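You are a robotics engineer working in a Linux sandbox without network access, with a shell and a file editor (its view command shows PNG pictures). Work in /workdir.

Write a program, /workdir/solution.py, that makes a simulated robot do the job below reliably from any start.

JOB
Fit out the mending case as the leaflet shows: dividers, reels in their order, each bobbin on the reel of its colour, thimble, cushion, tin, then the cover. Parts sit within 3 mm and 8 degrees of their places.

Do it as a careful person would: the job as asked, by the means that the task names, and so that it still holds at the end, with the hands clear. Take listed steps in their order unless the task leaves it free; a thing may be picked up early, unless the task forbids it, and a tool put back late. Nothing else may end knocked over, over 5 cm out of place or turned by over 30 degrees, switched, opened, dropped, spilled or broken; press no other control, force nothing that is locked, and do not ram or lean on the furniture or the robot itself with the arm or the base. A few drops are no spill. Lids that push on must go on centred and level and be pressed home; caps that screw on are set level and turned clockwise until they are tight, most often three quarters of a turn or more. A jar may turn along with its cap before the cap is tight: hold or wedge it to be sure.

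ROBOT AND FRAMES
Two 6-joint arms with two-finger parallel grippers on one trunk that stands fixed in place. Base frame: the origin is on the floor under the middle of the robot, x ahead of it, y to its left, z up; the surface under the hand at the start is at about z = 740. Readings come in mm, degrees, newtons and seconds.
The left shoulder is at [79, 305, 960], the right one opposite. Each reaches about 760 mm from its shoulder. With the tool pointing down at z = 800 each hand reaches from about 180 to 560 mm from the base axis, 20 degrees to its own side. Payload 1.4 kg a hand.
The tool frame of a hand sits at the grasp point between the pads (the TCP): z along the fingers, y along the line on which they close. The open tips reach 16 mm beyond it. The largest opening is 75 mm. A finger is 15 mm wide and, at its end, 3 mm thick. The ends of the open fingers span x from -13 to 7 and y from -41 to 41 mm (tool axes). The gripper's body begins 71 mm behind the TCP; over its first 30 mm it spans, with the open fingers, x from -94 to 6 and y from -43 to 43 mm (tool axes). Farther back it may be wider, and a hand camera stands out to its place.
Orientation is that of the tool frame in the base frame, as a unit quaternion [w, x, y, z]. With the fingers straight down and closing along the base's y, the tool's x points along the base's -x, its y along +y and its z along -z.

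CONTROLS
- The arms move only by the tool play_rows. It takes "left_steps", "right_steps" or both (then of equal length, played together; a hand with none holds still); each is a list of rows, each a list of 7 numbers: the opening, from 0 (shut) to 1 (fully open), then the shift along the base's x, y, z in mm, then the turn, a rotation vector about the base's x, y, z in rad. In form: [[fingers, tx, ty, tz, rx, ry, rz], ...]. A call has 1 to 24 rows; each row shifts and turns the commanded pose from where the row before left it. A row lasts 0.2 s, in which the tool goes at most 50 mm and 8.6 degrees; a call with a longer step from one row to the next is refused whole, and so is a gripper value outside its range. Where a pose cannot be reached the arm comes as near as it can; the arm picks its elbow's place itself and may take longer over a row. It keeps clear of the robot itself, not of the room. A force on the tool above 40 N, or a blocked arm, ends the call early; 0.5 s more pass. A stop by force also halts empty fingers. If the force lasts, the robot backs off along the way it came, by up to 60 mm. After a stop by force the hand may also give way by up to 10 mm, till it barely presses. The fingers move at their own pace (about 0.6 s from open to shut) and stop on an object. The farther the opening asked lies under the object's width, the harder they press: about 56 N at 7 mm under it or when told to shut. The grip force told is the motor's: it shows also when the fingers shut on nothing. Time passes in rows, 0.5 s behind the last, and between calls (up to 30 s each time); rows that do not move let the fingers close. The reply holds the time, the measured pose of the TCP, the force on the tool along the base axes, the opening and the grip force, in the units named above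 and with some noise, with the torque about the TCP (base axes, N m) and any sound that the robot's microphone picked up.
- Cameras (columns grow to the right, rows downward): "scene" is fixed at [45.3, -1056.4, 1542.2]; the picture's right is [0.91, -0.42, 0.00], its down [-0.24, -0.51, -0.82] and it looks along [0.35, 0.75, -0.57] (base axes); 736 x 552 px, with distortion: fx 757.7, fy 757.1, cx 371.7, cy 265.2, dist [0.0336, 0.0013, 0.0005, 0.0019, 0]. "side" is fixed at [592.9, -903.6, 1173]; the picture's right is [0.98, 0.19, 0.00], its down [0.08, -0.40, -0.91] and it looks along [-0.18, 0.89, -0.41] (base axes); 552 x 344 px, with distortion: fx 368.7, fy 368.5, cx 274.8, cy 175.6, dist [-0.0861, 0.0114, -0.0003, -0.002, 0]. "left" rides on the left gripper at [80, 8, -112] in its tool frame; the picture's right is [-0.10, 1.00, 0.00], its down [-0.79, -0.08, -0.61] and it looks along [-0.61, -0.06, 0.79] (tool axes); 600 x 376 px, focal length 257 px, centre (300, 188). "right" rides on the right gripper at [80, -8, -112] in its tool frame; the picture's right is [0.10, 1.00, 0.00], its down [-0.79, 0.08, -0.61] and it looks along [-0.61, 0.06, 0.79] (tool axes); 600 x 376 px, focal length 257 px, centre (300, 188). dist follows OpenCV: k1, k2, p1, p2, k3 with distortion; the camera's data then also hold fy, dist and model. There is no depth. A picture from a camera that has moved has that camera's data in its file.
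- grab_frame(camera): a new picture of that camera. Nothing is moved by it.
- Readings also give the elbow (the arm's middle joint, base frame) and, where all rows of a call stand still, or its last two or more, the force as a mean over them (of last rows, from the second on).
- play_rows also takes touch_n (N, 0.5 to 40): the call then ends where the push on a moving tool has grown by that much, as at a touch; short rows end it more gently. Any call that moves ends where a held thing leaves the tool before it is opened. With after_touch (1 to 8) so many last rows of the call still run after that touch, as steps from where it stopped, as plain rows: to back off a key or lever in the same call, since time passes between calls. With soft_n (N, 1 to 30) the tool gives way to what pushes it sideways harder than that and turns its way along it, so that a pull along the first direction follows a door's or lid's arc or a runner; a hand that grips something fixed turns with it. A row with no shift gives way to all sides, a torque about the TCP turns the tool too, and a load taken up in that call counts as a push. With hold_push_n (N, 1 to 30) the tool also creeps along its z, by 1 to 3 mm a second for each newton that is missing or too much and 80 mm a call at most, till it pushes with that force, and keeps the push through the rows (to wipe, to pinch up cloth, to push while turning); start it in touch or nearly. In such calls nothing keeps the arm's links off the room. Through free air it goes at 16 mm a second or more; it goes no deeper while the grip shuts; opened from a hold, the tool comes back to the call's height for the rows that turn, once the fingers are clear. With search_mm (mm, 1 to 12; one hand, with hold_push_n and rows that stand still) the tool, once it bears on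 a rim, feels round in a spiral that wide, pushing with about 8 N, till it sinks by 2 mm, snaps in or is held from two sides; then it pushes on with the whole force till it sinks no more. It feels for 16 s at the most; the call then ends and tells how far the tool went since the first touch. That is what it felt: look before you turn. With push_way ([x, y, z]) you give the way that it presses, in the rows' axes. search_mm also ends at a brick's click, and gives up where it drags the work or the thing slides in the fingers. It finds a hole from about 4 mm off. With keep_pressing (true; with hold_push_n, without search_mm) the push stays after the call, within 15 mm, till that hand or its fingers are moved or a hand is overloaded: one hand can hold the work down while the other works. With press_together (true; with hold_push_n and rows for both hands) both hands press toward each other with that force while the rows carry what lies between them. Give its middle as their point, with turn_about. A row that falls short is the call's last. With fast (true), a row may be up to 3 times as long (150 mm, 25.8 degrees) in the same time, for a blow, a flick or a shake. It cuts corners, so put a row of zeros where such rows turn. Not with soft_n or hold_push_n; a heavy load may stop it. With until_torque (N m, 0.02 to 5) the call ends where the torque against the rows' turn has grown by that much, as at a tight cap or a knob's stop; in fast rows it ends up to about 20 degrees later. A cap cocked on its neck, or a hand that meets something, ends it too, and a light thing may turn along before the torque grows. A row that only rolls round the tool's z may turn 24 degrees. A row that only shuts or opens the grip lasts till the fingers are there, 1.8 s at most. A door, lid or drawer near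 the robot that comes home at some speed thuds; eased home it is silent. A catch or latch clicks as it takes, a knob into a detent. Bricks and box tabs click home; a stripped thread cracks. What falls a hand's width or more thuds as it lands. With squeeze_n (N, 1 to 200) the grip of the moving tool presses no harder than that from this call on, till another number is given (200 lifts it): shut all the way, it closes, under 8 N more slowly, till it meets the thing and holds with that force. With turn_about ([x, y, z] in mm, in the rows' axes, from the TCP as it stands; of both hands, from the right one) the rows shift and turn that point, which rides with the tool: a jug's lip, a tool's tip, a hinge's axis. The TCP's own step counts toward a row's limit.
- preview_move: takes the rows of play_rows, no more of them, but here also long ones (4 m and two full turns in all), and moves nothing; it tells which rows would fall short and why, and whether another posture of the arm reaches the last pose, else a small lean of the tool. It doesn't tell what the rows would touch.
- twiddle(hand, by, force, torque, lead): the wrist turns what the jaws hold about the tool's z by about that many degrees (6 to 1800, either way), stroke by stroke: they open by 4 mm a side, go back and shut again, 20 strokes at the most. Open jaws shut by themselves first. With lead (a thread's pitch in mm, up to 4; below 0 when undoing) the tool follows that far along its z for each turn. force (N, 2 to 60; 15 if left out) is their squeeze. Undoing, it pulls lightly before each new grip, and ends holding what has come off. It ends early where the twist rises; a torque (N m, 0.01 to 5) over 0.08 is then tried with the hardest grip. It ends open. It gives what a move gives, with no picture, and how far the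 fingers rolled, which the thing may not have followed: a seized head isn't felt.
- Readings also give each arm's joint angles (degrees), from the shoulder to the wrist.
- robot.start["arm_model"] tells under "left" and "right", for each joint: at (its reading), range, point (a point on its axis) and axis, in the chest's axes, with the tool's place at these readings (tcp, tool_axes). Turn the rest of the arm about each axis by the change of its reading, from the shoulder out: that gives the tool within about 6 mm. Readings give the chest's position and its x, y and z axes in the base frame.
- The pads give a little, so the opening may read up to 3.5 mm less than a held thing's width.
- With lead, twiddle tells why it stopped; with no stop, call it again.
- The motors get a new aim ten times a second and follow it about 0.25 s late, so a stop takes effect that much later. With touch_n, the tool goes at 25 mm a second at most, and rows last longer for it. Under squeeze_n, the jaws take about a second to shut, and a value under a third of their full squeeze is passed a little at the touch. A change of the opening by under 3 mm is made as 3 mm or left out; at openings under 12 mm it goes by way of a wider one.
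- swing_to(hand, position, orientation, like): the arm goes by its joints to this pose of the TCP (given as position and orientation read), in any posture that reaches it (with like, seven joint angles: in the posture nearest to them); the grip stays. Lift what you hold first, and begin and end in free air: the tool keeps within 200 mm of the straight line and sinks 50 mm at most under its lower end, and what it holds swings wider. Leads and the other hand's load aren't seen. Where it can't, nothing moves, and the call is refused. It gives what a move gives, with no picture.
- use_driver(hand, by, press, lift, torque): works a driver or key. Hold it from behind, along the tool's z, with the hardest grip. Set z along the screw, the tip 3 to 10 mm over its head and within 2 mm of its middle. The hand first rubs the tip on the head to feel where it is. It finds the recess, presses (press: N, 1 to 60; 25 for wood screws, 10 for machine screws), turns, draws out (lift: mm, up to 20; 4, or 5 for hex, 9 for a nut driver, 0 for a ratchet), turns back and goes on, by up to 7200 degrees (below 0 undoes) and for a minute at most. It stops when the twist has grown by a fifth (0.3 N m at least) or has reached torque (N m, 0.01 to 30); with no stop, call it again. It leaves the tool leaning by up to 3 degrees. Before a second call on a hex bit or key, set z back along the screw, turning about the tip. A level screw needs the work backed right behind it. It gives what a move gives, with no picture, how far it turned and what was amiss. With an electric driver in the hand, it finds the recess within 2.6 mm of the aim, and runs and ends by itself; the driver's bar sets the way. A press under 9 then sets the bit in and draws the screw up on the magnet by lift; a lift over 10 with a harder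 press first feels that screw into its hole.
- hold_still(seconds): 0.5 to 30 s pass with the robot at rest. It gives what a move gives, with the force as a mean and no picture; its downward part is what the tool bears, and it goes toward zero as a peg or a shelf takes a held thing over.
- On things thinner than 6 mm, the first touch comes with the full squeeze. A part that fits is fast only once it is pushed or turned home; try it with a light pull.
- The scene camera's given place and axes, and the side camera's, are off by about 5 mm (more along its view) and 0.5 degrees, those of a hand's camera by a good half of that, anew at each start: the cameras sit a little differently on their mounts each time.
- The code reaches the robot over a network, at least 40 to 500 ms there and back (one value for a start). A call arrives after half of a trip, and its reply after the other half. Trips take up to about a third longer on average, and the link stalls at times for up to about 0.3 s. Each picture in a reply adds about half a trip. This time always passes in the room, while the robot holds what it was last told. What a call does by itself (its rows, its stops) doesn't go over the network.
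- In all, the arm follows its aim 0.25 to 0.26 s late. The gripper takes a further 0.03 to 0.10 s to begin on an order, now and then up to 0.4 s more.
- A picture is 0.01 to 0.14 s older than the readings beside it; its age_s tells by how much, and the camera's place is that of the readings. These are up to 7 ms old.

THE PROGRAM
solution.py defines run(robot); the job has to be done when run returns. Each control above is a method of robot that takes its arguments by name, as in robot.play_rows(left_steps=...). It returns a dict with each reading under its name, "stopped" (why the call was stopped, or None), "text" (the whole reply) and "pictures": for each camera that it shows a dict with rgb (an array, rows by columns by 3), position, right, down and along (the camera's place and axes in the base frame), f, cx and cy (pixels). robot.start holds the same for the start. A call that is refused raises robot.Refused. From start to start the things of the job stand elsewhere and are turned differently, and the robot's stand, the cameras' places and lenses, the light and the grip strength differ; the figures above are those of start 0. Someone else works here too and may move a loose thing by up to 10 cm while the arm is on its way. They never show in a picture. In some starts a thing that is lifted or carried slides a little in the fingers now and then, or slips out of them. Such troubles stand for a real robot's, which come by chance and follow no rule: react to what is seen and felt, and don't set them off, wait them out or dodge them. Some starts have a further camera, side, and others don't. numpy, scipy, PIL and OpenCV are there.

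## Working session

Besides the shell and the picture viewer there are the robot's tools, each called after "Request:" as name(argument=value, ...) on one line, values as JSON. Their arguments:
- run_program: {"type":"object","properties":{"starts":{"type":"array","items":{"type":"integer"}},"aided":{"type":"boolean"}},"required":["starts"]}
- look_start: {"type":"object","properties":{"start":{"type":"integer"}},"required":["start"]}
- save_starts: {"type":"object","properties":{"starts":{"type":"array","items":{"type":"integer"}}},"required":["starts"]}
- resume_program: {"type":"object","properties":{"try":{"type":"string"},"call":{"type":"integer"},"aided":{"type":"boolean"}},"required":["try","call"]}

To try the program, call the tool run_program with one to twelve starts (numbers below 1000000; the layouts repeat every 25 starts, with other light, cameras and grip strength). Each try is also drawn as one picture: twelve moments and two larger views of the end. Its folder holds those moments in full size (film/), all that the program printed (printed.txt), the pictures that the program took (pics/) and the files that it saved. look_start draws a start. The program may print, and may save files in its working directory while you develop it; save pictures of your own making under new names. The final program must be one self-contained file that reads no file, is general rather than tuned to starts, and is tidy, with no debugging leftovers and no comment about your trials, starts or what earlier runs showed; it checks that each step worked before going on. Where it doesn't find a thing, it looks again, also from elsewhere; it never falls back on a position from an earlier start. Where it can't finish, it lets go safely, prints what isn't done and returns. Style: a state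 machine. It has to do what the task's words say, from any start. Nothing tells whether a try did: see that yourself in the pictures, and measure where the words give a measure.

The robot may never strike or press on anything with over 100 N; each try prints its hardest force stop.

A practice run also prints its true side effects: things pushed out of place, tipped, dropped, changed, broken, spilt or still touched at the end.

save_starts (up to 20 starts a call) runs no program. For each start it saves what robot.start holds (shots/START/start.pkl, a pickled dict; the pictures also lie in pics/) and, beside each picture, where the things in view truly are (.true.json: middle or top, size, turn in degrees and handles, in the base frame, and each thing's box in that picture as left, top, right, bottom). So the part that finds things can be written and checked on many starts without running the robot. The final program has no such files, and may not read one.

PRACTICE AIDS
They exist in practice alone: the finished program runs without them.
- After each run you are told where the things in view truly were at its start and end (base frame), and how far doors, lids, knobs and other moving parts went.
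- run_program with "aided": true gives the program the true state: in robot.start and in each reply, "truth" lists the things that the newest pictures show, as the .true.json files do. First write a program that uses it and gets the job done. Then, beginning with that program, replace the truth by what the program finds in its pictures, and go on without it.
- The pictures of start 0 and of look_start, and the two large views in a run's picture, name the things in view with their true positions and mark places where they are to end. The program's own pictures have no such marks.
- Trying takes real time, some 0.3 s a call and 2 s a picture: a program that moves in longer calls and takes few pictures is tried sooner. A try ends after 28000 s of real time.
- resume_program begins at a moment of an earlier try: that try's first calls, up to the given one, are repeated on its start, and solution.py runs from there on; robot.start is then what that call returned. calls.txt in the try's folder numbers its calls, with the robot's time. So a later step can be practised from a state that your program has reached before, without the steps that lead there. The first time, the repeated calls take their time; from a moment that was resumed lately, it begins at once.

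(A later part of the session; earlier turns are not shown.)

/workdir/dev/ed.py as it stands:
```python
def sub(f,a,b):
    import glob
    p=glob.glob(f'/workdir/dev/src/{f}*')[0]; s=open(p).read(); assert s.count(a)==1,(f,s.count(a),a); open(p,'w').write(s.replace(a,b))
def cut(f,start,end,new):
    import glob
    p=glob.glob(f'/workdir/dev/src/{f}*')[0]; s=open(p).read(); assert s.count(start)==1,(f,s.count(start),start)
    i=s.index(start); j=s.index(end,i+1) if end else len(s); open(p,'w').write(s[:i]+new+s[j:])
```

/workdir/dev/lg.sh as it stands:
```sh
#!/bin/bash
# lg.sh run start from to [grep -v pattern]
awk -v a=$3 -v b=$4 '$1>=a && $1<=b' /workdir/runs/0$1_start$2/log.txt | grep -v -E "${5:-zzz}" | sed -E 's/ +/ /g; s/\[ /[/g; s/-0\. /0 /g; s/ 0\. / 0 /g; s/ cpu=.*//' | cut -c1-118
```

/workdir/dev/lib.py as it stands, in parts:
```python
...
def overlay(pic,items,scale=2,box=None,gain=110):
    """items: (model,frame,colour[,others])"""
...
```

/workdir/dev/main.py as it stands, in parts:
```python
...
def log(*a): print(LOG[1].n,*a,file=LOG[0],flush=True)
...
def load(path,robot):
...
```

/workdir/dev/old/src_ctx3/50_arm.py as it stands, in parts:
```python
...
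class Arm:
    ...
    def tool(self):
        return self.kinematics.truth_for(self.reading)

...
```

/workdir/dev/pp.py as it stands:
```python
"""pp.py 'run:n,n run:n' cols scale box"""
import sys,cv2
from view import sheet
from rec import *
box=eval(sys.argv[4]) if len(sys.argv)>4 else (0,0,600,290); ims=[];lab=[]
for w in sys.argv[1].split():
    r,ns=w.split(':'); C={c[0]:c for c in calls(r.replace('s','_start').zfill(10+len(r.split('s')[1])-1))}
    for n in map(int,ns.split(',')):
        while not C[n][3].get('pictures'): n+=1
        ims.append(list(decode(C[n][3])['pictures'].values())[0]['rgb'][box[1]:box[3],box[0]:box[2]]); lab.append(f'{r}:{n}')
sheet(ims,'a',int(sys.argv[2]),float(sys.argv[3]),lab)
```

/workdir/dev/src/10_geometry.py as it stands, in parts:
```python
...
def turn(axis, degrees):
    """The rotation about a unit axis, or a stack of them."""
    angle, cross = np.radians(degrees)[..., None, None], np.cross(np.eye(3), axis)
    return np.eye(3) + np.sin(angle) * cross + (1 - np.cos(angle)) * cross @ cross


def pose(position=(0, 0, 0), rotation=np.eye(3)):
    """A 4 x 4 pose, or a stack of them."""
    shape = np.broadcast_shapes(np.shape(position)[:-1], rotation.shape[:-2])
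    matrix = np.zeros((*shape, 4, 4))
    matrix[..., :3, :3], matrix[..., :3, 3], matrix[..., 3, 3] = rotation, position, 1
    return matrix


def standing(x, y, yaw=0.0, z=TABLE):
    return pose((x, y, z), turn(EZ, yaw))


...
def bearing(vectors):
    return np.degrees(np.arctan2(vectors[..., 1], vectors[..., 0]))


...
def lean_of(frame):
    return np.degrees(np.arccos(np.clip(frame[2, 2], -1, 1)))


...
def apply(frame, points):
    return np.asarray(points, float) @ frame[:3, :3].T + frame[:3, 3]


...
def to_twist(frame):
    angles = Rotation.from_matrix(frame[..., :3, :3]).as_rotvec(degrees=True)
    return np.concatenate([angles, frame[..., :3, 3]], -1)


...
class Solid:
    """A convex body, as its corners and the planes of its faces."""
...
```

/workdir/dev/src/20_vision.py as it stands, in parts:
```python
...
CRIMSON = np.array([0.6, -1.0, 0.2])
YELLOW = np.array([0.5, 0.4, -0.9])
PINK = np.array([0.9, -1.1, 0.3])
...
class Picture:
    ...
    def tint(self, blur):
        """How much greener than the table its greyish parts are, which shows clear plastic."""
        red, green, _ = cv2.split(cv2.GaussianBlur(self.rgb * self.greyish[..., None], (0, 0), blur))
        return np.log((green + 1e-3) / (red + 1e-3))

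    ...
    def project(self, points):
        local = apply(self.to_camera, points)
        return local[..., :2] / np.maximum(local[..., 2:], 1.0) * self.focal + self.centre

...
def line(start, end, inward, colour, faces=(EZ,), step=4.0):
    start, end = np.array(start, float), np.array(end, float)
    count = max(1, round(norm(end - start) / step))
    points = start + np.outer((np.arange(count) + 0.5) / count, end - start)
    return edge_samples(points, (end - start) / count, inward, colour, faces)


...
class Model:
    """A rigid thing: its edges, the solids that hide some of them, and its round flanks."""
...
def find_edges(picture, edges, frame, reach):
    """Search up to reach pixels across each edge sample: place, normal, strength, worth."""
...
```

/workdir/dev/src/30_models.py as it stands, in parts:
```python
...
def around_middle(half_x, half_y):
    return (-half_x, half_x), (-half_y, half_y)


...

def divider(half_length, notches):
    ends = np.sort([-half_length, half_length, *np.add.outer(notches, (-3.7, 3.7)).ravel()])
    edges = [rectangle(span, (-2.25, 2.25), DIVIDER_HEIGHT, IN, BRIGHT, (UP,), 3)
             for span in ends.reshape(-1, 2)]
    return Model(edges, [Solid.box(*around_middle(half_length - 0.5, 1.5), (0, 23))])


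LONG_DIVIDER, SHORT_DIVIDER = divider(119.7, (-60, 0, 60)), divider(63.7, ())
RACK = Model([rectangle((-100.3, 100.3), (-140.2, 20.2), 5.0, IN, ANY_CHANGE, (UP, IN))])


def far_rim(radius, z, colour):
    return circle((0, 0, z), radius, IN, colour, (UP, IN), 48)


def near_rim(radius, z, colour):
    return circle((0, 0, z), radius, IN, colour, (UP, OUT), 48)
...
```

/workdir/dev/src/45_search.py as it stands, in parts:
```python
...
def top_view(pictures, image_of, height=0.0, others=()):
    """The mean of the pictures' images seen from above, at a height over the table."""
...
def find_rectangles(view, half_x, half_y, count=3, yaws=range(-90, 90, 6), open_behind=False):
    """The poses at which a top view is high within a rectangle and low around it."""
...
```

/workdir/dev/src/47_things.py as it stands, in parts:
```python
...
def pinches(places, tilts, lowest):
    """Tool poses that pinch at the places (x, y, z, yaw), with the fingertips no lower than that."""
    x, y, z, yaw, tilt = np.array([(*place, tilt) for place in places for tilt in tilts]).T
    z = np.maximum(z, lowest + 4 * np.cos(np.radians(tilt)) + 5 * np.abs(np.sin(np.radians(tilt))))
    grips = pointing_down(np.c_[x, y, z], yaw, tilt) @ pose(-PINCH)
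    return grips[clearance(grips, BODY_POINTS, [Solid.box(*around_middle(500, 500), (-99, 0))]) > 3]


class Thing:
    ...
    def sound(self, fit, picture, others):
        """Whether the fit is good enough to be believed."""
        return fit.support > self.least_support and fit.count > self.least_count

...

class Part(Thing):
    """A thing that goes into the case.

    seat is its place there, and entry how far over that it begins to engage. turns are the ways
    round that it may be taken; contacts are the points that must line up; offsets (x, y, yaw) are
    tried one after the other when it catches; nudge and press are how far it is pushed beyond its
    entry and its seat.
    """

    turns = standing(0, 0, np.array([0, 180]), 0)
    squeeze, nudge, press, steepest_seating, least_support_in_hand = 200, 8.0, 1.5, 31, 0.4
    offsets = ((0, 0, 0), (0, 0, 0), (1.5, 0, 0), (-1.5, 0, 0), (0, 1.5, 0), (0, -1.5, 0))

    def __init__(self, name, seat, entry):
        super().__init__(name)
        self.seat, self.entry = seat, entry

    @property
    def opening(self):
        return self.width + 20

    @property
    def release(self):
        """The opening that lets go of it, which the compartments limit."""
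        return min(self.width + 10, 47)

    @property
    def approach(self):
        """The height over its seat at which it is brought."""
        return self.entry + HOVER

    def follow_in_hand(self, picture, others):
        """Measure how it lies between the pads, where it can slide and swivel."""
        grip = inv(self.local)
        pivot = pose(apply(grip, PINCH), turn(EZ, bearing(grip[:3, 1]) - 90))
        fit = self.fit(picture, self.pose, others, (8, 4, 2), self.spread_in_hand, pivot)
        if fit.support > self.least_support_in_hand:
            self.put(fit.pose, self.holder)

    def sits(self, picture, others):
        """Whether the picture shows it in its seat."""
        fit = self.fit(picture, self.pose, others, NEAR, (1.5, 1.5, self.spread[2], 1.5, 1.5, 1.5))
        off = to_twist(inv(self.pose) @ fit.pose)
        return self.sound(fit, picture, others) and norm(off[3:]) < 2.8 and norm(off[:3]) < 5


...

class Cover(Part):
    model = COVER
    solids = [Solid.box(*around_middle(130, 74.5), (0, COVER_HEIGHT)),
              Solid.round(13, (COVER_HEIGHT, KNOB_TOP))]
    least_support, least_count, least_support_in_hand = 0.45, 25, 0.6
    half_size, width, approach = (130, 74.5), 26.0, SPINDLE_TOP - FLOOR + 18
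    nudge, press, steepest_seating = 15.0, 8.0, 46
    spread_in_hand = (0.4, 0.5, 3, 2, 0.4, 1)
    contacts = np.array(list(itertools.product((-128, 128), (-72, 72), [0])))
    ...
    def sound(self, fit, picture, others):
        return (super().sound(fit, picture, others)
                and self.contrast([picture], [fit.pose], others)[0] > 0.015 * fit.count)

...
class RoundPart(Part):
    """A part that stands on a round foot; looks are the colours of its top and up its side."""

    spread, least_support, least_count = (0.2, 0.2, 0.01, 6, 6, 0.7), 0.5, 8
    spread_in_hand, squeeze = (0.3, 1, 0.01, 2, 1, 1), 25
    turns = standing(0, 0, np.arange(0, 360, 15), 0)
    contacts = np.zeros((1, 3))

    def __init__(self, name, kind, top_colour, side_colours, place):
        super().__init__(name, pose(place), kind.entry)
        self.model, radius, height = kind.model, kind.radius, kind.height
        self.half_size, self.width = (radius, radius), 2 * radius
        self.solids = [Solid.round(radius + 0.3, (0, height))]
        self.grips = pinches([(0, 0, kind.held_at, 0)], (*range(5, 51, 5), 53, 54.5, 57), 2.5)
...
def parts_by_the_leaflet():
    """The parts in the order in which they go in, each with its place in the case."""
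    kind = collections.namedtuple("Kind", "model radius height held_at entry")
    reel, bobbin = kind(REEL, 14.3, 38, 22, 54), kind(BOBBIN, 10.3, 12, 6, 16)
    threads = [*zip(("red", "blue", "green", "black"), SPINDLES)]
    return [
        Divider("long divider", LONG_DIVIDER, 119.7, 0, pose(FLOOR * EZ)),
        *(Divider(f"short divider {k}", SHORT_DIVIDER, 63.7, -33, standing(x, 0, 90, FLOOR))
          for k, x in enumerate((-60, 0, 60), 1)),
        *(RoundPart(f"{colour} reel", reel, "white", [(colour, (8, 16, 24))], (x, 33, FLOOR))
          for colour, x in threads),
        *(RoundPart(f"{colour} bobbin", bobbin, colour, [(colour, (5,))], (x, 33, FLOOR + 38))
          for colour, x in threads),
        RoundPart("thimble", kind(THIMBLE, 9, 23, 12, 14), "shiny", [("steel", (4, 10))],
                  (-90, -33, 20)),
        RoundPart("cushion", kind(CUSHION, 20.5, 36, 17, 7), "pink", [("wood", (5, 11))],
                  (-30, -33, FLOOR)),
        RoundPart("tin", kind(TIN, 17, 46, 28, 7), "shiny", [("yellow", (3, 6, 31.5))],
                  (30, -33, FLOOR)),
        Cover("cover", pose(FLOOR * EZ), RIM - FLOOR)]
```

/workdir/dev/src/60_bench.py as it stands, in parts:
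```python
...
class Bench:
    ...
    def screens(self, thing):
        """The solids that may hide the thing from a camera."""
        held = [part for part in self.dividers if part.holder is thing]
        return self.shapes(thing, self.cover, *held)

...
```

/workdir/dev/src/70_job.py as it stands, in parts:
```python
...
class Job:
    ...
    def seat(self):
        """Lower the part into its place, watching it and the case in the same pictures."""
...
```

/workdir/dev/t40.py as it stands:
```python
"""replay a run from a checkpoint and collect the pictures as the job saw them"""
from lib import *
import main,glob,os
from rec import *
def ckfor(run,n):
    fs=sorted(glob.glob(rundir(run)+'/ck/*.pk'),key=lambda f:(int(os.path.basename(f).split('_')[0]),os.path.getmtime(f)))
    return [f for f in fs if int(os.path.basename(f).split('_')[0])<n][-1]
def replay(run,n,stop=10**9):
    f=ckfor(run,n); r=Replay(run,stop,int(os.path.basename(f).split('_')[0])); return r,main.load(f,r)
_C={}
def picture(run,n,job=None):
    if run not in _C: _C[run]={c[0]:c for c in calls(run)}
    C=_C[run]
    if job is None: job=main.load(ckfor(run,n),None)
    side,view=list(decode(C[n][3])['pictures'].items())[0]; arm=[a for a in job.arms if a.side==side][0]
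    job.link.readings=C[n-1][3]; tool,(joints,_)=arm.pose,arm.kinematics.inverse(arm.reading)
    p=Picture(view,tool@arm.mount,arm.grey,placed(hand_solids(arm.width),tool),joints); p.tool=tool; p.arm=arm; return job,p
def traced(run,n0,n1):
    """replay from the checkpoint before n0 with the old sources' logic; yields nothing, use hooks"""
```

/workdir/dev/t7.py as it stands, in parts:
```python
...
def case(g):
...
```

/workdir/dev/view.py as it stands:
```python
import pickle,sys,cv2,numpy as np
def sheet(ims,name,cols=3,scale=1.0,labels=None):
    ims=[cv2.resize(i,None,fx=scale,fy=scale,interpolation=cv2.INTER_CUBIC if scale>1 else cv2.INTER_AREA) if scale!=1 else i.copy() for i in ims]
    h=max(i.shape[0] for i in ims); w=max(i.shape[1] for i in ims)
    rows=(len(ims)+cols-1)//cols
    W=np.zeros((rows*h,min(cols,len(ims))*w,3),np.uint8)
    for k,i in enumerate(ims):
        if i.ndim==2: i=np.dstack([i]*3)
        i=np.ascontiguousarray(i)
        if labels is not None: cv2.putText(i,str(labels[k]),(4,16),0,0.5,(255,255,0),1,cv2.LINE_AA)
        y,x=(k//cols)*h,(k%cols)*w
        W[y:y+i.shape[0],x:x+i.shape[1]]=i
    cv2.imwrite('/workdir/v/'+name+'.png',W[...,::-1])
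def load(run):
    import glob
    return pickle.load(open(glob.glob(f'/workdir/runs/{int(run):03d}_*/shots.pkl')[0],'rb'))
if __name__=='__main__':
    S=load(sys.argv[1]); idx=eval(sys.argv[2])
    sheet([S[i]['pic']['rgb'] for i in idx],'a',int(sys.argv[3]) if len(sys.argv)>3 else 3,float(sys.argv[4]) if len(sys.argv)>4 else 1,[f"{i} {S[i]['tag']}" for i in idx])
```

```bash
cd /workdir/dev; cat > t50.py <<'E'
from t40 import *
import re
def events():
    for s in range(10):
        L=open(f'/workdir/runs/020_start{s}/log.txt').read().splitlines(); cur=None; seen=set()
        for l in L:
            m=re.match(r'(\d+) STATE PICK (\w+ divider ?\d?) left tilt (\d+)',l)
            if m:
                cur=m.group(2).strip()
                if cur in seen: cur=None
                else: seen.add(cur); ev=dict(s=s,name=cur,tilt=int(m.group(3)),pick=int(m.group(1)),pre=[],held=[],after=[]); st='pre'; yield ev
            elif 'STATE PICK' in l: cur=None
            if not cur: continue
            if ' hold ' in l: st='held'; ev['hold']=int(l.split()[0])
            if ' lower ' in l: 
                if st=='held' and ev['held'][-1]==int(l.split()[0]): ev['after'].append(ev['held'].pop())
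                st='after'
            if 'STATE CHECK' in l: cur=None; continue
            if 'STATE SEAT' in l and 'seat' not in ev: ev['seat']=int(l.split()[0])
            if f'fit {cur}' in l: ev[st].append(int(l.split()[0]))
EV=list(events())
if __name__=='__main__':
  MIX={'any':ANY_CHANGE,'g':np.array([-0.5,1.5,-0.3])}
  for ev in EV:
    if 'seat' not in ev or 'long' in ev['name']: continue
    run=f'020_start{ev["s"]}'; job=main.load(f'/workdir/runs/{run}/ck/{ev["seat"]}_SEAT.pk',None); part=job.move.part; loc=part.local
    out={}
    for n in ev['held']+ev['after'][:2]:
        _,p=picture(run,n,job); T=p.tool@loc
        for k,mix in MIX.items():
            for nm,e in (('low',line((-63.7,-1.5,2),(-63.7,1.5,2),EZ,mix,step=1)),('top',line((-63.7,-1.5,24),(-63.7,1.5,24),EX,BRIGHT,step=1))):
                if nm=='top' and k!='g': continue
                u,nr,st,w=find_edges(p,e,T,10); off=((u-p.project(apply(T,e[:,0])))*nr).sum(1)
                out.setdefault(nm+k,[]).append(f'{np.median(off):.1f}/{100*np.median(st):.0f}')
    print(f's{ev["s"]} {ev["name"][-1]} t{ev["tilt"]}',' | '.join(' '.join(v) for k,v in out.items() if k!='lowany'))
E
python t50.py
```

```text
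s0 1 t30 -0.8/18 -0.1/17 0.3/12 -0.0/12 -1.4/13 9.3/14 7.3/5 | -0.9/3 -8.6/0 -3.7/0 -1.4/1 -1.5/1 -10.5/0 -8.0/0
s0 2 t15 0.0/27 0.0/15 -0.0/3 -3.6/9 0.7/14 | 0.1/20 0.0/23 0.0/24 -0.0/22 -0.2/39
s0 3 t10 0.2/28 0.7/7 0.8/6 0.5/5 5.8/11 | -0.0/22 -0.0/29 -0.1/29 -0.0/26 -0.2/58
s1 1 t25 -1.3/24 -1.2/23 -0.7/16 -1.0/10 -1.0/14 | -1.8/8 -1.7/13 -1.5/11 -2.5/10 -2.5/11
s2 1 t10 0.1/36 0.4/24 0.4/22 0.4/25 6.6/9 | -0.1/14 0.1/18 -0.0/16 -0.1/18 -0.2/42
s2 2 t10 0.1/27 0.5/10 0.5/14 -1.5/12 | -0.1/14 -0.0/20 -0.1/22 -0.1/39
s2 3 t5 0.2/26 0.4/10 0.2/22 2.7/8 | 0.0/15 0.0/17 0.0/17 -0.1/41
s3 1 t10 -0.2/48 0.1/33 -0.0/37 5.4/14 | -0.0/17 -0.0/20 -0.0/20 -0.1/56
s3 2 t10 -0.2/44 0.1/19 -0.0/22 0.0/27 -1.9/17 | 0.0/14 0.0/17 0.0/20 0.0/18 -0.4/41
s3 3 t10 -0.1/38 0.1/17 0.0/18 5.5/13 | -0.0/12 -0.1/16 -0.1/19 -0.5/47
s4 1 t10 -3.7/30 -3.4/17 -3.6/23 3.6/11 -3.6/23 | -4.1/12 -4.1/16 -4.2/15 -4.1/36 -4.1/16
s5 1 t15 -0.3/39 -0.1/25 -0.1/26 -6.6/5 | -0.1/6 -0.1/16 -0.1/15 -0.1/44
s5 2 t15 0.3/26 0.5/9 0.4/13 0.4/15 1.1/16 | -0.0/13 0.0/19 0.0/17 0.0/18 0.1/40
s5 3 t10 0.0/29 0.2/17 0.1/21 6.5/11 | 0.0/9 -0.0/16 -0.0/18 0.0/41
s6 1 t25 -0.6/24 0.1/20 0.3/17 -2.2/3 -1.0/11 | 0.0/17 0.1/2 0.4/3 -4.1/17 -4.2/7
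s7 1 t25 -1.0/30 -1.2/17 1.4/4 0.6/4 0.9/3 | -1.8/5 -1.7/8 -1.4/11 -4.0/20 -4.0/21
s8 1 t25 0.2/39 1.1/16 1.5/13 1.4/13 -1.2/2 | -1.7/2 0.5/16 0.5/16 0.5/15 0.6/35
s8 2 t25 -1.1/28 -0.1/6 0.1/5 3.7/18 -1.0/4 | 2.3/2 -1.2/11 -1.2/12 -10.5/0 -9.5/0
s8 3 t25 -3.3/33 -2.5/11 -2.7/14 -5.9/3 | 0.2/3 -3.1/16 -3.2/17 -2.8/24
s9 1 t25 -0.5/29 -0.6/24 -0.1/15 -3.6/2 -0.5/7 | -0.6/2 1.2/2 -3.5/2 -3.9/24 -3.8/16
s9 2 t25 -2.2/15 -2.0/13 -1.6/7 -0.5/2 -1.9/12 | -3.0/3 -2.7/12 -2.6/12 -2.6/34 -2.7/12
```

```bash
cd /workdir/dev; python pp.py "20s9:310,314,317 20s6:207,211,214 20s8:345,349,381" 9 4 "(275,90,335,240)"; python - <<'E'
import cv2
a=cv2.imread('/workdir/v/a.png'); print(a.shape)
cv2.imwrite('/workdir/v/a.png',cv2.resize(a,None,fx=.8,fy=.8,interpolation=cv2.INTER_AREA))
E
```

```text
(600, 2160, 3)
```

View /workdir/v/a.png

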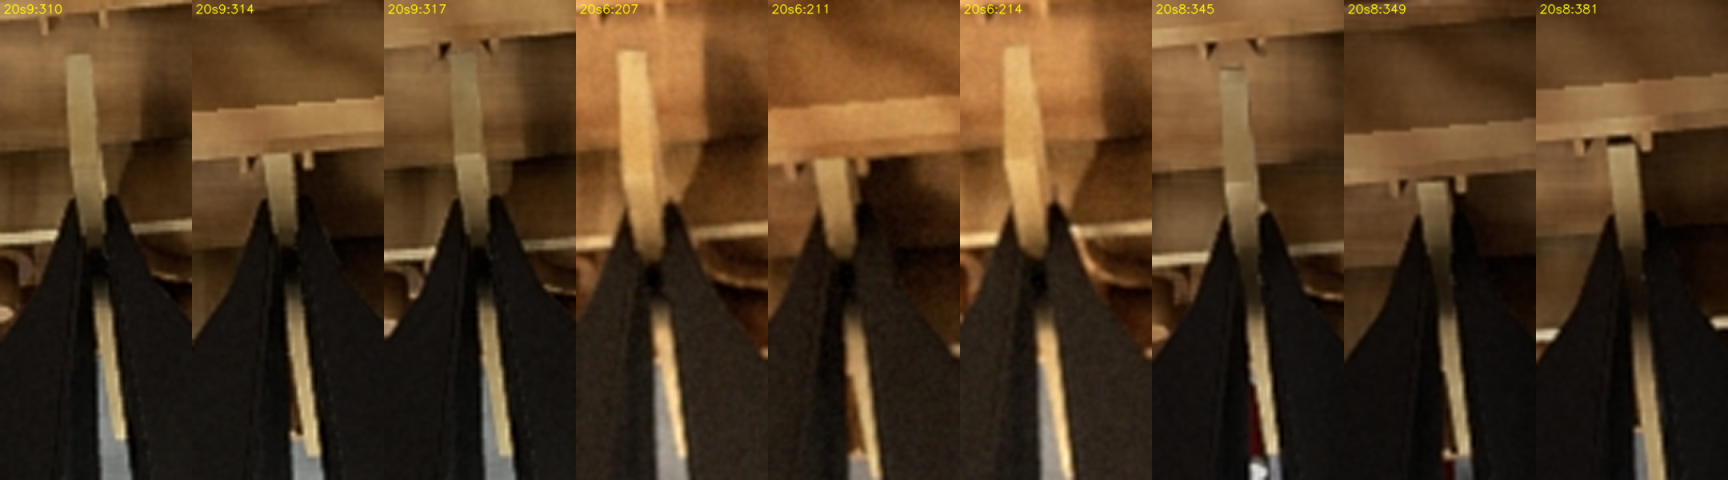

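```bash
cd /workdir/dev; cp -r src old/src_ctx5
python - <<'E'
from ed import *
sub('20',"YELLOW = np.array","PALE = np.array([-0.5, 1.5, -0.3])\nYELLOW = np.array")
cut('30',"def divider(half_length, notches):","LONG_DIVIDER,",'''def divider(half_length, notches):
    """Its short edges count several times, as they alone tell where it lies lengthwise."""
    ends = np.sort([-half_length, half_length, *np.add.outer(notches, (-3.7, 3.7)).ravel()])
    edges = []
    for first, last in ends.reshape(-1, 2):
        for side, end in ((-1, first), (1, last)):
            y, z = 2.25 * side, DIVIDER_HEIGHT
            edges.append(line((first, y, z), (last, y, z), -side * EY, BRIGHT, step=3))
            edges += 4 * [line((end, -1.5, z), (end, 1.5, z), -side * EX, BRIGHT, step=1.5)]
    for side in (-1, 1):
        x = side * half_length
        edges += 4 * [line((x, -1.5, 2), (x, 1.5, 2), EZ, PALE, (side * EX,), 1.5)]
    return Model(edges, [Solid.box(*around_middle(half_length - 0.5, 1.5), (0, 23))])


''')
cut('47',"class Part(Thing):","class Cover(Part):",'''class Part(Thing):
    """A thing that goes into the case.

    seat is its place there, and entry how far over that it begins to engage. turns are the ways
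    round that it may be taken; contacts are the points that must line up; offsets (x, y, yaw) are
    tried one after the other when it catches; nudge and press are how far it is pushed beyond its
    entry and its seat.
    """

    turns = standing(0, 0, np.array([0, 180]), 0)
    squeeze, nudge, press, steepest_seating, least_support_in_hand = 200, 8.0, 1.5, 31, 0.4
    offsets = ((0, 0, 0), (0, 0, 0), (1.5, 0, 0), (-1.5, 0, 0), (0, 1.5, 0), (0, -1.5, 0))
    tries_per_grip = 3

    def __init__(self, name, seat, entry):
        super().__init__(name)
        self.seat, self.entry = seat, entry

    @property
    def opening(self):
        return self.width + 20

    @property
    def release(self):
        """The opening that lets go of it, which the compartments limit."""
        return min(self.width + 10, 47)

    @property
    def approach(self):
        """The height over its seat at which it is brought."""
        return self.entry + HOVER

    def way_in(self):
        """Its poses in its seat's frame, from just over its entry until it is pressed home."""
        heights = (self.entry + 5, *np.arange(self.entry - self.nudge, 3, -13), -self.press)
        return pose(np.outer(heights, EZ))

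    def follow_in_hand(self, picture, others):
        """Measure how it lies between the pads, where it can slide and swivel."""
        grip = inv(self.local)
        pivot = pose(apply(grip, PINCH), turn(EZ, bearing(grip[:3, 1]) - 90))
        fit = self.fit(picture, self.pose, others, (8, 4, 2), self.spread_in_hand, pivot)
        if fit.support > self.least_support_in_hand:
            self.put(fit.pose, self.holder)

    def sits(self, picture, others):
        """Whether the picture shows it in its seat."""
        fit = self.fit(picture, self.pose, others, NEAR, self.spread_in_seat)
        off = inv(self.pose) @ fit.pose
        return (self.sound(fit, picture, others) and lean_of(off) < 5
                and norm(apply(off, self.contacts) - self.contacts, axis=1).max() < 2.8)


class Divider(Part):
    """It runs along its x, away from the camera, and may swivel between the pads when it catches."""

    width, least_count, tries_per_grip = 4.0, 12, 1
    spread, spread_in_hand = (0.3, 0.3, 3, 5, 5, 2), (0.3, 0.7, 1, 2, 2, 2.5)
    spread_in_seat = (0.1, 3, 0.1, 0.5, 0.3, 3)
    offsets = ((0, 0, 0), (0, 0, 0), (-1.5, 0, 0), (1.5, 0, 0))

    def __init__(self, name, model, half_length, held_at, seat):
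        super().__init__(name, seat, RIM - FLOOR)
        self.model, self.half_size = model, (half_length, 8)
        self.solids = [Solid.box(*around_middle(half_length, 2), (0, DIVIDER_HEIGHT))]
        self.contacts = np.outer((-half_length, half_length), EX)
        self.grips = pinches([(held_at, 0, 0, 0)], range(-15, 31, 5), 9)

    def way_in(self):
        """The far end goes in first, is slid against the wall, and stays lower so as not to jam."""
        x, far, near = np.transpose([(-2.2, 29, 38), (-2.2, 18, 27), (1, 18, 27), (0.8, 12, 15),
                                     (0, -6.5, -4)])
        pitch = np.degrees((near - far) / (2 * self.half_size[0]))
        return pose(np.outer(x, EX) + np.outer((far + near) / 2, EZ), turn(EY, pitch))

    def guesses(self, pictures, others):
        view = top_view(pictures, wood_map, DIVIDER_HEIGHT / 2, others)
        return find_rectangles(view, self.half_size[0], 6, yaws=range(-90, 90, 3))

    def sits(self, picture, others):
        """An end that stands proud shows only from the side."""
        return abs(apply(inv(self.pose), picture.eye)[1]) > 60 and super().sits(picture, others)


''')
sub('47',"    spread_in_hand, squeeze = (0.3, 1, 0.01, 2, 1, 1), 25\n","    spread_in_hand, spread_in_seat = (0.3, 1, 0.01, 2, 1, 1.5), (1.5, 1.5, 0.01, 1.5, 1.5, 1.5)\n    squeeze = 25\n")
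E
grep -n "sight\|measure_load" src/70_job.py; dev=1; cd ..; dev/lg.sh 20 3 700 835 "fit case" | head -70
```

```text
138:            self.measure_load(arm, arm.look())
144:        self.measure_load(arm, arm.look())
156:        self.sight(seat)
166:            self.sight(seat)
233:        raise Setback("the case is not in sight")
254:    def measure_load(self, arm, picture):
293:    def sight(self, aim):
298:        self.measure_load(arm, picture)
308:            if self.sight(aim) < allowed + 0.2:
319:        self.sight(aim)
700 fit cushion 3 0.87 85 [0. 0 0. -1. -0.1 0.1]
703 hold cushion [-0.1 0 0.2 0.6 -0.3 -0.1] F [2.5 -2.9 1. ] w 39.5
707 fit cushion 3 0.75 67 [0. 0.1 0 -0.6 -0.1 0.5]
707 STATE SEAT t=867
710 fit cushion 3 0.64 58 [0 0.1 0 -0.3 0 0.1]
710 sight 3.9 [0.5 1. 0.6 -2.3 3.2 31.9] F [-0.2 0.7 -0.6] w 39.5
714 fit cushion 3 0.46 37 [0 0.2 0 -0.1 0.1 0 ]
714 sight 1.0 [0.2 0.2 0 0.2 1. 11.1] F [0.7 0.9 0.2] w 39.5
717 fit cushion 3 0.52 35 [0. 0 0. 0.2 -0.2 -0.1]
717 sight 0.2 [0.1 0.3 0 -0.2 -0.1 0.8] F [1. 0.6 5.1] w 39.5
717 lower True [0.1 0.3 0 -0.2 -0.1 0.8] F [1. 0.6 5.1]
721 STATE CHECK t=883
723 fit cushion 3 0.69 50 [0.5 -0.2 0 0.4 -0.2 0.8]
723 PRINT in place: cushion
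723 STATE PLAN t=884
723 STATE PICK tin left tilt 15 cost 22 from [341. 144.] yaw -30 to [30. -33.] yaw 30 seat True t=884
727 fit tin 3 0.85 111 [0 0 0 -1.4 -1.6 -0.5]
730 fit tin 3 0.74 97 [0. 0 0 -1.4 -0.1 -0.5]
734 hold tin [-0.1 -0.1 0.1 0.5 -0.9 0.5] F [0.3 -0.4 0.4] w 33.1
738 fit tin 3 0.88 99 [0. 0.5 0 -0.2 -0.2 -1.3]
738 STATE SEAT t=902
741 fit tin 3 0.88 98 [0 0.3 0 -0.2 0 -0.1]
741 sight 4.2 [0.2 0.2 0.1 3.9 -1.5 34. ] F [0.5 0.1 0.8] w 33.1
745 fit tin 3 0.88 98 [0 0.2 0 -0.3 0 0.2]
745 sight 0.6 [0.1 0.2 0.3 0.4 -0.4 11.9] F [-0.1 0.9 0.4] w 33.1
748 fit tin 3 0.83 73 [0 0 0 0.1 0 -0.1]
748 sight 0.5 [0.1 0.2 0.3 0.3 -0.4 -0.3] F [0.2 -1.1 1.9] w 33.1
748 lower True [0.1 0.2 0.3 0.3 -0.4 -0.3] F [0.2 -1.1 1.9]
752 STATE CHECK t=918
754 fit tin 3 0.82 91 [0.5 0.1 0 0.2 -0.5 -0.2]
754 PRINT in place: tin
754 STATE PLAN t=919
754 STATE PICK cover left tilt 70 cost 43 from [775. 441.] yaw 8 to [480. -80.] yaw 0 seat False t=919
758 fit cover 5 0.44 42 [0 0 -0.9 0 -0.8 0.3]
758 fit cover 5 0.46 43 [0 0 -1. -0.1 -0.8 0.3]
761 fit cover 5 0.44 64 [0. -0.1 0.3 0.5 2.6 0.7]
761 fit cover 5 0.44 64 [0. -0.1 0.2 0.4 2.6 0.7]
761 PRINT PICK: the cover is not where it was
761 STATE RECOVER t=930
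762 STATE PLAN t=931
762 STATE SEARCH t=931
768 found cover [775. 447. 740.] 10.0
768 STATE PLAN t=938
768 STATE PICK cover left tilt 70 cost 43 from [775. 447.] yaw 10 to [480. -80.] yaw 0 seat False t=938
772 fit cover 5 0.43 40 [0. 0 -0.1 1. -2. 0.2]
772 fit cover 5 0.42 40 [0. 0 -0.1 1. -2. 0.3]
775 fit cover 5 0.68 105 [0. -0.2 -1.1 10.3 -3.5 1. ]
777 hold cover [0. -0.7 -0.1 0 -0.4 0.2] F [3.3 1.4 -0.3] w 25.1
781 fit cover 5 0.36 25 [0.1 -0.2 1.8 0.3 0.2 0.8]
781 STATE SET_DOWN t=955
781 PRINT SET_DOWN: the left hand has no free way
781 STATE RECOVER t=955
782 STATE PLAN t=980
782 STATE PICK cover left tilt 71 cost 45 from [759. 440.] yaw 9 to [0. 0.] yaw 0 seat True t=980
782 STATE SEAT t=980
785 fit cover 5 0.33 23 [0.2 -0.2 2. 0.3 0.3 0.5]
785 sight 10.3 [-0.9 1.5 0.9 -8.8 -0.8 63.7] F [-0.8 -0.7 -2. ] w 25.1
791 fit cover 5 0.16 5 [0. 0.2 0.4 -0.3 0.1 -0.3]
791 sight 3.8 [0.3 0.3 -0.7 -0.6 2. 27.2] F [-0.7 0.2 -3.4] w 25.1
795 fit cover 5 0.13 5 [0. -0.1 1.6 0.1 0.1 0.2]
795 sight 0.8 [0.1 -0.1 -0.1 0.4 0.5 30. ] F [-3.3 -0.2 -1.7] w 25.1
796 lower False [-0.3 -2.3 0.1 7.5 1.3 19.7] F [0.4 0.6 3.5]
799 fit cover 5 0.02 1 [0. 0 0.1 0 0 0. ]
799 sight 10.4 [-0.4 -2.4 0.1 9.9 2.6 31.7] F [2.4 0.7 -4. ] w 25.1
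804 fit cover 5 0.03 1 [0 0 -0.4 0 0 0 ]
804 sight 3.2 [-0.1 0 -0.3 2.3 -1.1 30. ] F [-0.4 -1.5 -2.4] w 25.1
807 fit cover 5 0.03 1 [0 0 0 0.1 0 0 ]
807 sight 0.5 [0.2 -0.2 -0.1 0.3 0.2 28.7] F [1.2 0 -3.1] w 25.1
811 fit cover 5 0.00 0 [0. 0 0 0. 0 0.]
811 sight 3.6 [0.1 -1.6 -0.2 3.1 0.5 0.3] F [0.5 -1.1 0.8] w 25.1
```

```bash
cd /workdir; dev/lg.sh 20 8 985 1200 "fit case" | head -50; for s in 2 5; do echo == $s; n=$(grep "PICK cover" runs/020_start$s/log.txt | head -1 | cut -d' ' -f1); dev/lg.sh 20 $s $n 2000 "fit case" | head -40; done
```

```text
986 fit thimble 3 0.98 24 [0.1 -0.7 0 -0.7 -0.3 0 ]
986 PRINT in place: thimble
986 STATE PLAN t=1360
986 STATE PICK cushion right tilt 53 cost 20 from [731. -193.] yaw 15 to [580. -240.] yaw 0 seat False t=1360
991 fit cushion 3 0.66 54 [0 0 0 -0.1 0.9 -0.1]
994 fit cushion 3 0.36 34 [0. 0 0 -0.8 1.4 -0.3]
994 fit cushion 5 0.37 34 [0. 0 0 -0.8 1.4 -0.4]
994 PRINT PICK: the cushion is not where it was
994 STATE RECOVER t=1375
995 STATE PLAN t=1378
995 STATE SEARCH t=1378
1001 found cushion [733.8 -192.5 740.3] -0.0
1001 STATE PLAN t=1386
1001 STATE PICK cushion right tilt 53 cost 20 from [734. -193.] yaw 15 to [580. -240.] yaw 0 seat False t=1386
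1005 fit cushion 3 0.62 50 [0 0 0 -2.7 1.7 0 ]
1008 fit cushion 3 0.36 33 [0. 0 0 0 0.8 -0.2]
1008 fit cushion 5 0.36 33 [0. 0 0 0 0.8 -0.2]
1010 hold cushion [0 0.1 0.1 1.1 -0.5 0 ] F [-2.5 -0.3 -0.1] w 39.7
1014 fit cushion 3 0.25 10 [0 0 0. 0.2 0 0.1]
1014 STATE SET_DOWN t=1403
1017 fit cushion 3 0.37 15 [0. 0.1 0 0.8 0.1 0.7]
1024 fit cushion 3 0.67 63 [0 0 0. 1.1 -0.1 -0.2]
1024 STATE PLAN t=1416
1024 STATE PICK cushion right tilt 15 cost 40 from [580. -241.] yaw 0 to [-30. -33.] yaw 30 seat True t=1416
1028 fit cushion 3 0.83 80 [0 0 0 4.1 -1.2 0.2]
1031 fit cushion 3 0.89 85 [0 0 0 -0.6 0.4 0 ]
1033 hold cushion [0 -0.1 -0.2 -0.5 -0.1 0.7] F [-1. 0.1 0.8] w 39.4
1037 fit cushion 3 0.78 68 [0 0.1 0 -0.9 0 0.5]
1037 STATE SEAT t=1434
1040 fit cushion 3 0.68 59 [0 0 0 -0.3 0 0.3]
1040 sight 0.1 [0.1 1. -0.2 -0.1 0.1 35.2] F [0.2 0.5 -0.2] w 39.4
1044 fit cushion 3 0.78 61 [0 0.1 0 0 0 0.1]
1044 sight 0.6 [0.1 0.2 -0.1 -0.3 0.5 11.5] F [-0.3 0.4 0.1] w 39.4
1047 fit cushion 3 0.83 53 [0 0.1 0 0.6 0 -0.3]
1047 sight 1.2 [0 0.4 -0.2 -1.2 0.3 1.6] F [0.5 1.9 6.1] w 39.4
1047 lower True [0 0.4 -0.2 -1.2 0.3 1.6] F [0.5 1.9 6.1]
1051 STATE CHECK t=1453
1053 fit cushion 3 0.82 59 [-0.1 -0.3 0 0.2 0.6 0.4]
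1053 PRINT in place: cushion
1053 STATE PLAN t=1454
1053 STATE PICK tin right tilt 20 cost 23 from [541. -140.] yaw 15 to [30. -33.] yaw 30 seat True t=1454
1057 fit tin 3 0.84 114 [0 0 0 -0.8 0 -0.5]
1060 fit tin 3 0.79 107 [0 0 0. -0.3 0.1 -0.7]
1062 hold tin [0.1 0 0 -0.6 -0.4 0 ] F [1.4 0.4 0.5] w 33.0
1066 fit tin 3 0.85 97 [0 0.4 0 -0.1 0.1 -0.5]
1066 STATE SEAT t=1472
1069 fit tin 3 0.72 82 [0 0 0. -0.2 0 0.1]
1069 sight 2.8 [0.1 -0.1 -0.2 -1.4 2.4 33. ] F [0.9 -0.2 0.6] w 33.0
1072 fit tin 3 0.54 59 [0 -0.3 0 0.4 0 -0.1]
1072 sight 0.9 [0 -0.3 -0.2 -0.4 0.8 11.4] F [-0.1 0.3 0.1] w 33.0
== 2
698 fit tin 3 0.80 88 [-0.2 0.5 0 -1. -0.1 -0.1]
698 PRINT in place: tin
698 STATE PLAN t=745
698 STATE PICK cover left tilt 25 cost 18 from [613. 333.] yaw 6 to [0. 0.] yaw 0 seat True t=745
703 fit cover 5 0.91 159 [0.1 -0.1 -4.4 8.6 -6.4 0.8]
706 fit cover 5 0.87 152 [0.1 -0.1 -0.7 -0.7 -2.2 1. ]
709 hold cover [0.1 0 0. 1.4 1. 0.4] F [-0.3 0.2 0.4] w 24.9
713 fit cover 5 0.79 123 [0 0.1 0.2 -0.6 -0.1 0.4]
713 STATE SEAT t=764
716 fit cover 5 0.51 78 [-0.1 -0.1 0.2 -0.1 -0.2 -0.6]
716 sight 5.6 [-0.6 0.9 0.2 -4.1 -3. 66.9] F [2.6 -1. -1.9] w 24.9
722 fit cover 5 0.48 74 [0. 0.3 -0.1 -1.5 -0.2 -0.4]
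722 sight 0.9 [0.1 0 0. -0.6 0.4 28.9] F [-0.9 0.2 -3.4] w 24.9
726 fit cover 5 0.54 44 [0.1 0.1 0.4 -0.1 0.2 0 ]
726 sight 1.0 [0.3 -0.2 0.2 0.5 0.3 -0.8] F [0.5 -0.5 8.1] w 24.6
726 lower True [0.3 -0.2 0.2 0.5 0.3 -0.8] F [0.5 -0.5 8.1]
730 STATE CHECK t=787
732 fit cover 5 0.82 84 [0.1 0.2 0 0.2 0.6 0.2]
732 PRINT in place: cover
732 STATE PLAN t=788
732 STATE FINISH t=788
734 PRINT the case is fitted out
== 5
791 fit tin 3 0.82 93 [-0.2 0.5 0 0.7 0 0.1]
791 PRINT in place: tin
791 STATE PLAN t=866
791 STATE PICK cover left tilt 40 cost 27 from [667. 453.] yaw -44 to [0. 0.] yaw 0 seat True t=866
796 fit cover 5 0.64 100 [0. 0 4.4 -3.5 7.1 0.1]
799 fit cover 5 0.68 119 [0 -0.1 1.8 0.4 -0.9 -0.6]
801 hold cover [0.1 0.1 -0.2 -0.4 0.6 0 ] F [-1.2 -0.2 0.7] w 24.5
805 fit cover 5 0.46 76 [0.1 -0.2 -0.2 0.4 0.7 0.4]
805 STATE SEAT t=884
808 fit cover 5 0.35 59 [0.1 0 -1.5 0.3 0.9 0.3]
808 sight 11.3 [-1.4 0.6 0.4 -2.6 -9.8 67. ] F [0.8 0 -1.7] w 24.3
814 fit cover 5 0.37 50 [-0.1 0 -0.5 -0.3 -1.1 -0.5]
814 sight 2.5 [-0.4 0.2 0.1 -0.7 -2.1 26.9] F [1.7 -1.3 -4.3] w 24.3
818 fit cover 5 0.26 38 [0. 0 0.1 0.1 0.1 0.1]
818 sight 0.8 [-0.1 0 -0.2 0.1 -0.4 29.2] F [-0.8 0.9 -2.7] w 24.3
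819 lower False [1.9 -0.8 0.2 3.6 9.7 16.3] F [-1.7 2.2 2.6]
822 fit cover 5 0.12 19 [-0.1 0 1.2 -0.1 -0.4 -0.2]
822 sight 10.3 [1.7 -0.8 0.4 1.2 9.3 29.8] F [0.1 -0.3 -3.9] w 24.1
828 fit cover 5 0.15 22 [0 0 0 -0.1 -0.2 -0.2]
828 sight 4.2 [0.6 0.1 -0.6 0.6 2.8 30.4] F [3.1 -1.3 -3.6] w 24.1
832 fit cover 5 0.19 28 [-0.1 0 0.3 -0.1 -0.6 -0.5]
832 sight 0.6 [0.2 0 0 0.2 0.5 29.9] F [2. -0.8 -3.6] w 24.1
833 lower False [1.2 -0.5 0.4 1. 6.9 17.2] F [0.3 0.6 2.3]
836 fit cover 5 0.17 25 [-0.1 0.1 1. -0.2 -0.5 -0.2]
836 sight 6.3 [0.3 -0.6 1.6 1.1 1.9 31. ] F [0.6 0.2 -4.5] w 24.1
842 fit cover 5 0.22 31 [-0.2 0 0.2 -0.1 -0.6 -0.4]
842 sight 1.9 [0 0 0.3 -0.4 1.1 30.4] F [0.7 0.3 -2.6] w 23.9
845 fit cover 5 0.23 33 [-0.2 0 1.1 -0.3 -1.2 -0.5]
845 sight 1.2 [-0.1 0 0.3 -0.4 0.3 29.3] F [1.7 -0.6 -2. ] w 23.9
849 fit cover 5 0.35 32 [-0.1 -0.1 1.5 0.2 -0.2 0 ]
849 sight 4.6 [-0.3 -0.1 0.3 -0.6 -3.9 0.9] F [-7.9 5. 16.5] w 23.9
849 lower True [-0.3 -0.1 0.3 -0.6 -3.9 0.9] F [-7.9 5. 16.5]
853 STATE CHECK t=930
855 fit cover 5 0.93 97 [0.1 0.2 0 1. -0.5 -0.1]
855 PRINT in place: cover
855 STATE PLAN t=931
855 STATE FINISH t=931
857 PRINT the case is fitted out
```

```bash
cd /workdir/dev; cat > t51.py <<'E'
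from t40 import *
import sys
ims=[]
for run,n,ck in (('020_start5',799,None),('020_start5',805,'805_SEAT'),('020_start3',761,None),('020_start3',781,'781_SET_DOWN')):
    job=main.load(f'/workdir/runs/{run}/ck/{ck}.pk',None) if ck else None
    job,p=picture(run,n,job); c=job.bench.cover
    T=p.tool@c.local if c.holder else c.pose
    f=c.fit(p,T,job.bench.screens(c),NEAR); print(f.support,f.count,to_twist(inv(T)@f.pose))
    ims.append(overlay(p,[(COVER,f.pose,(255,0,0),job.bench.screens(c))],1))
    t=np.clip(128+p.tint(2.2)*1500,0,255).astype(np.uint8); ims.append(np.dstack([t]*3))
sheet(ims,'a',2,1.0)
E
python t51.py
```

```text
0.5190102486190087 91.43622920155214 [ 0.04  0.09  2.26  2.14 -3.45  0.05]
0.6789764949530386 114.71306143726491 [ 0.05 -0.09  0.41  1.07  4.98  0.31]
0.4464608237165276 64.52454935011012 [ 0.01 -0.09 -0.33  0.47  1.68  0.68]
0.3474221353431097 24.369190746293125 [-0.01 -0.02  1.48  0.38  1.44  0.76]
```

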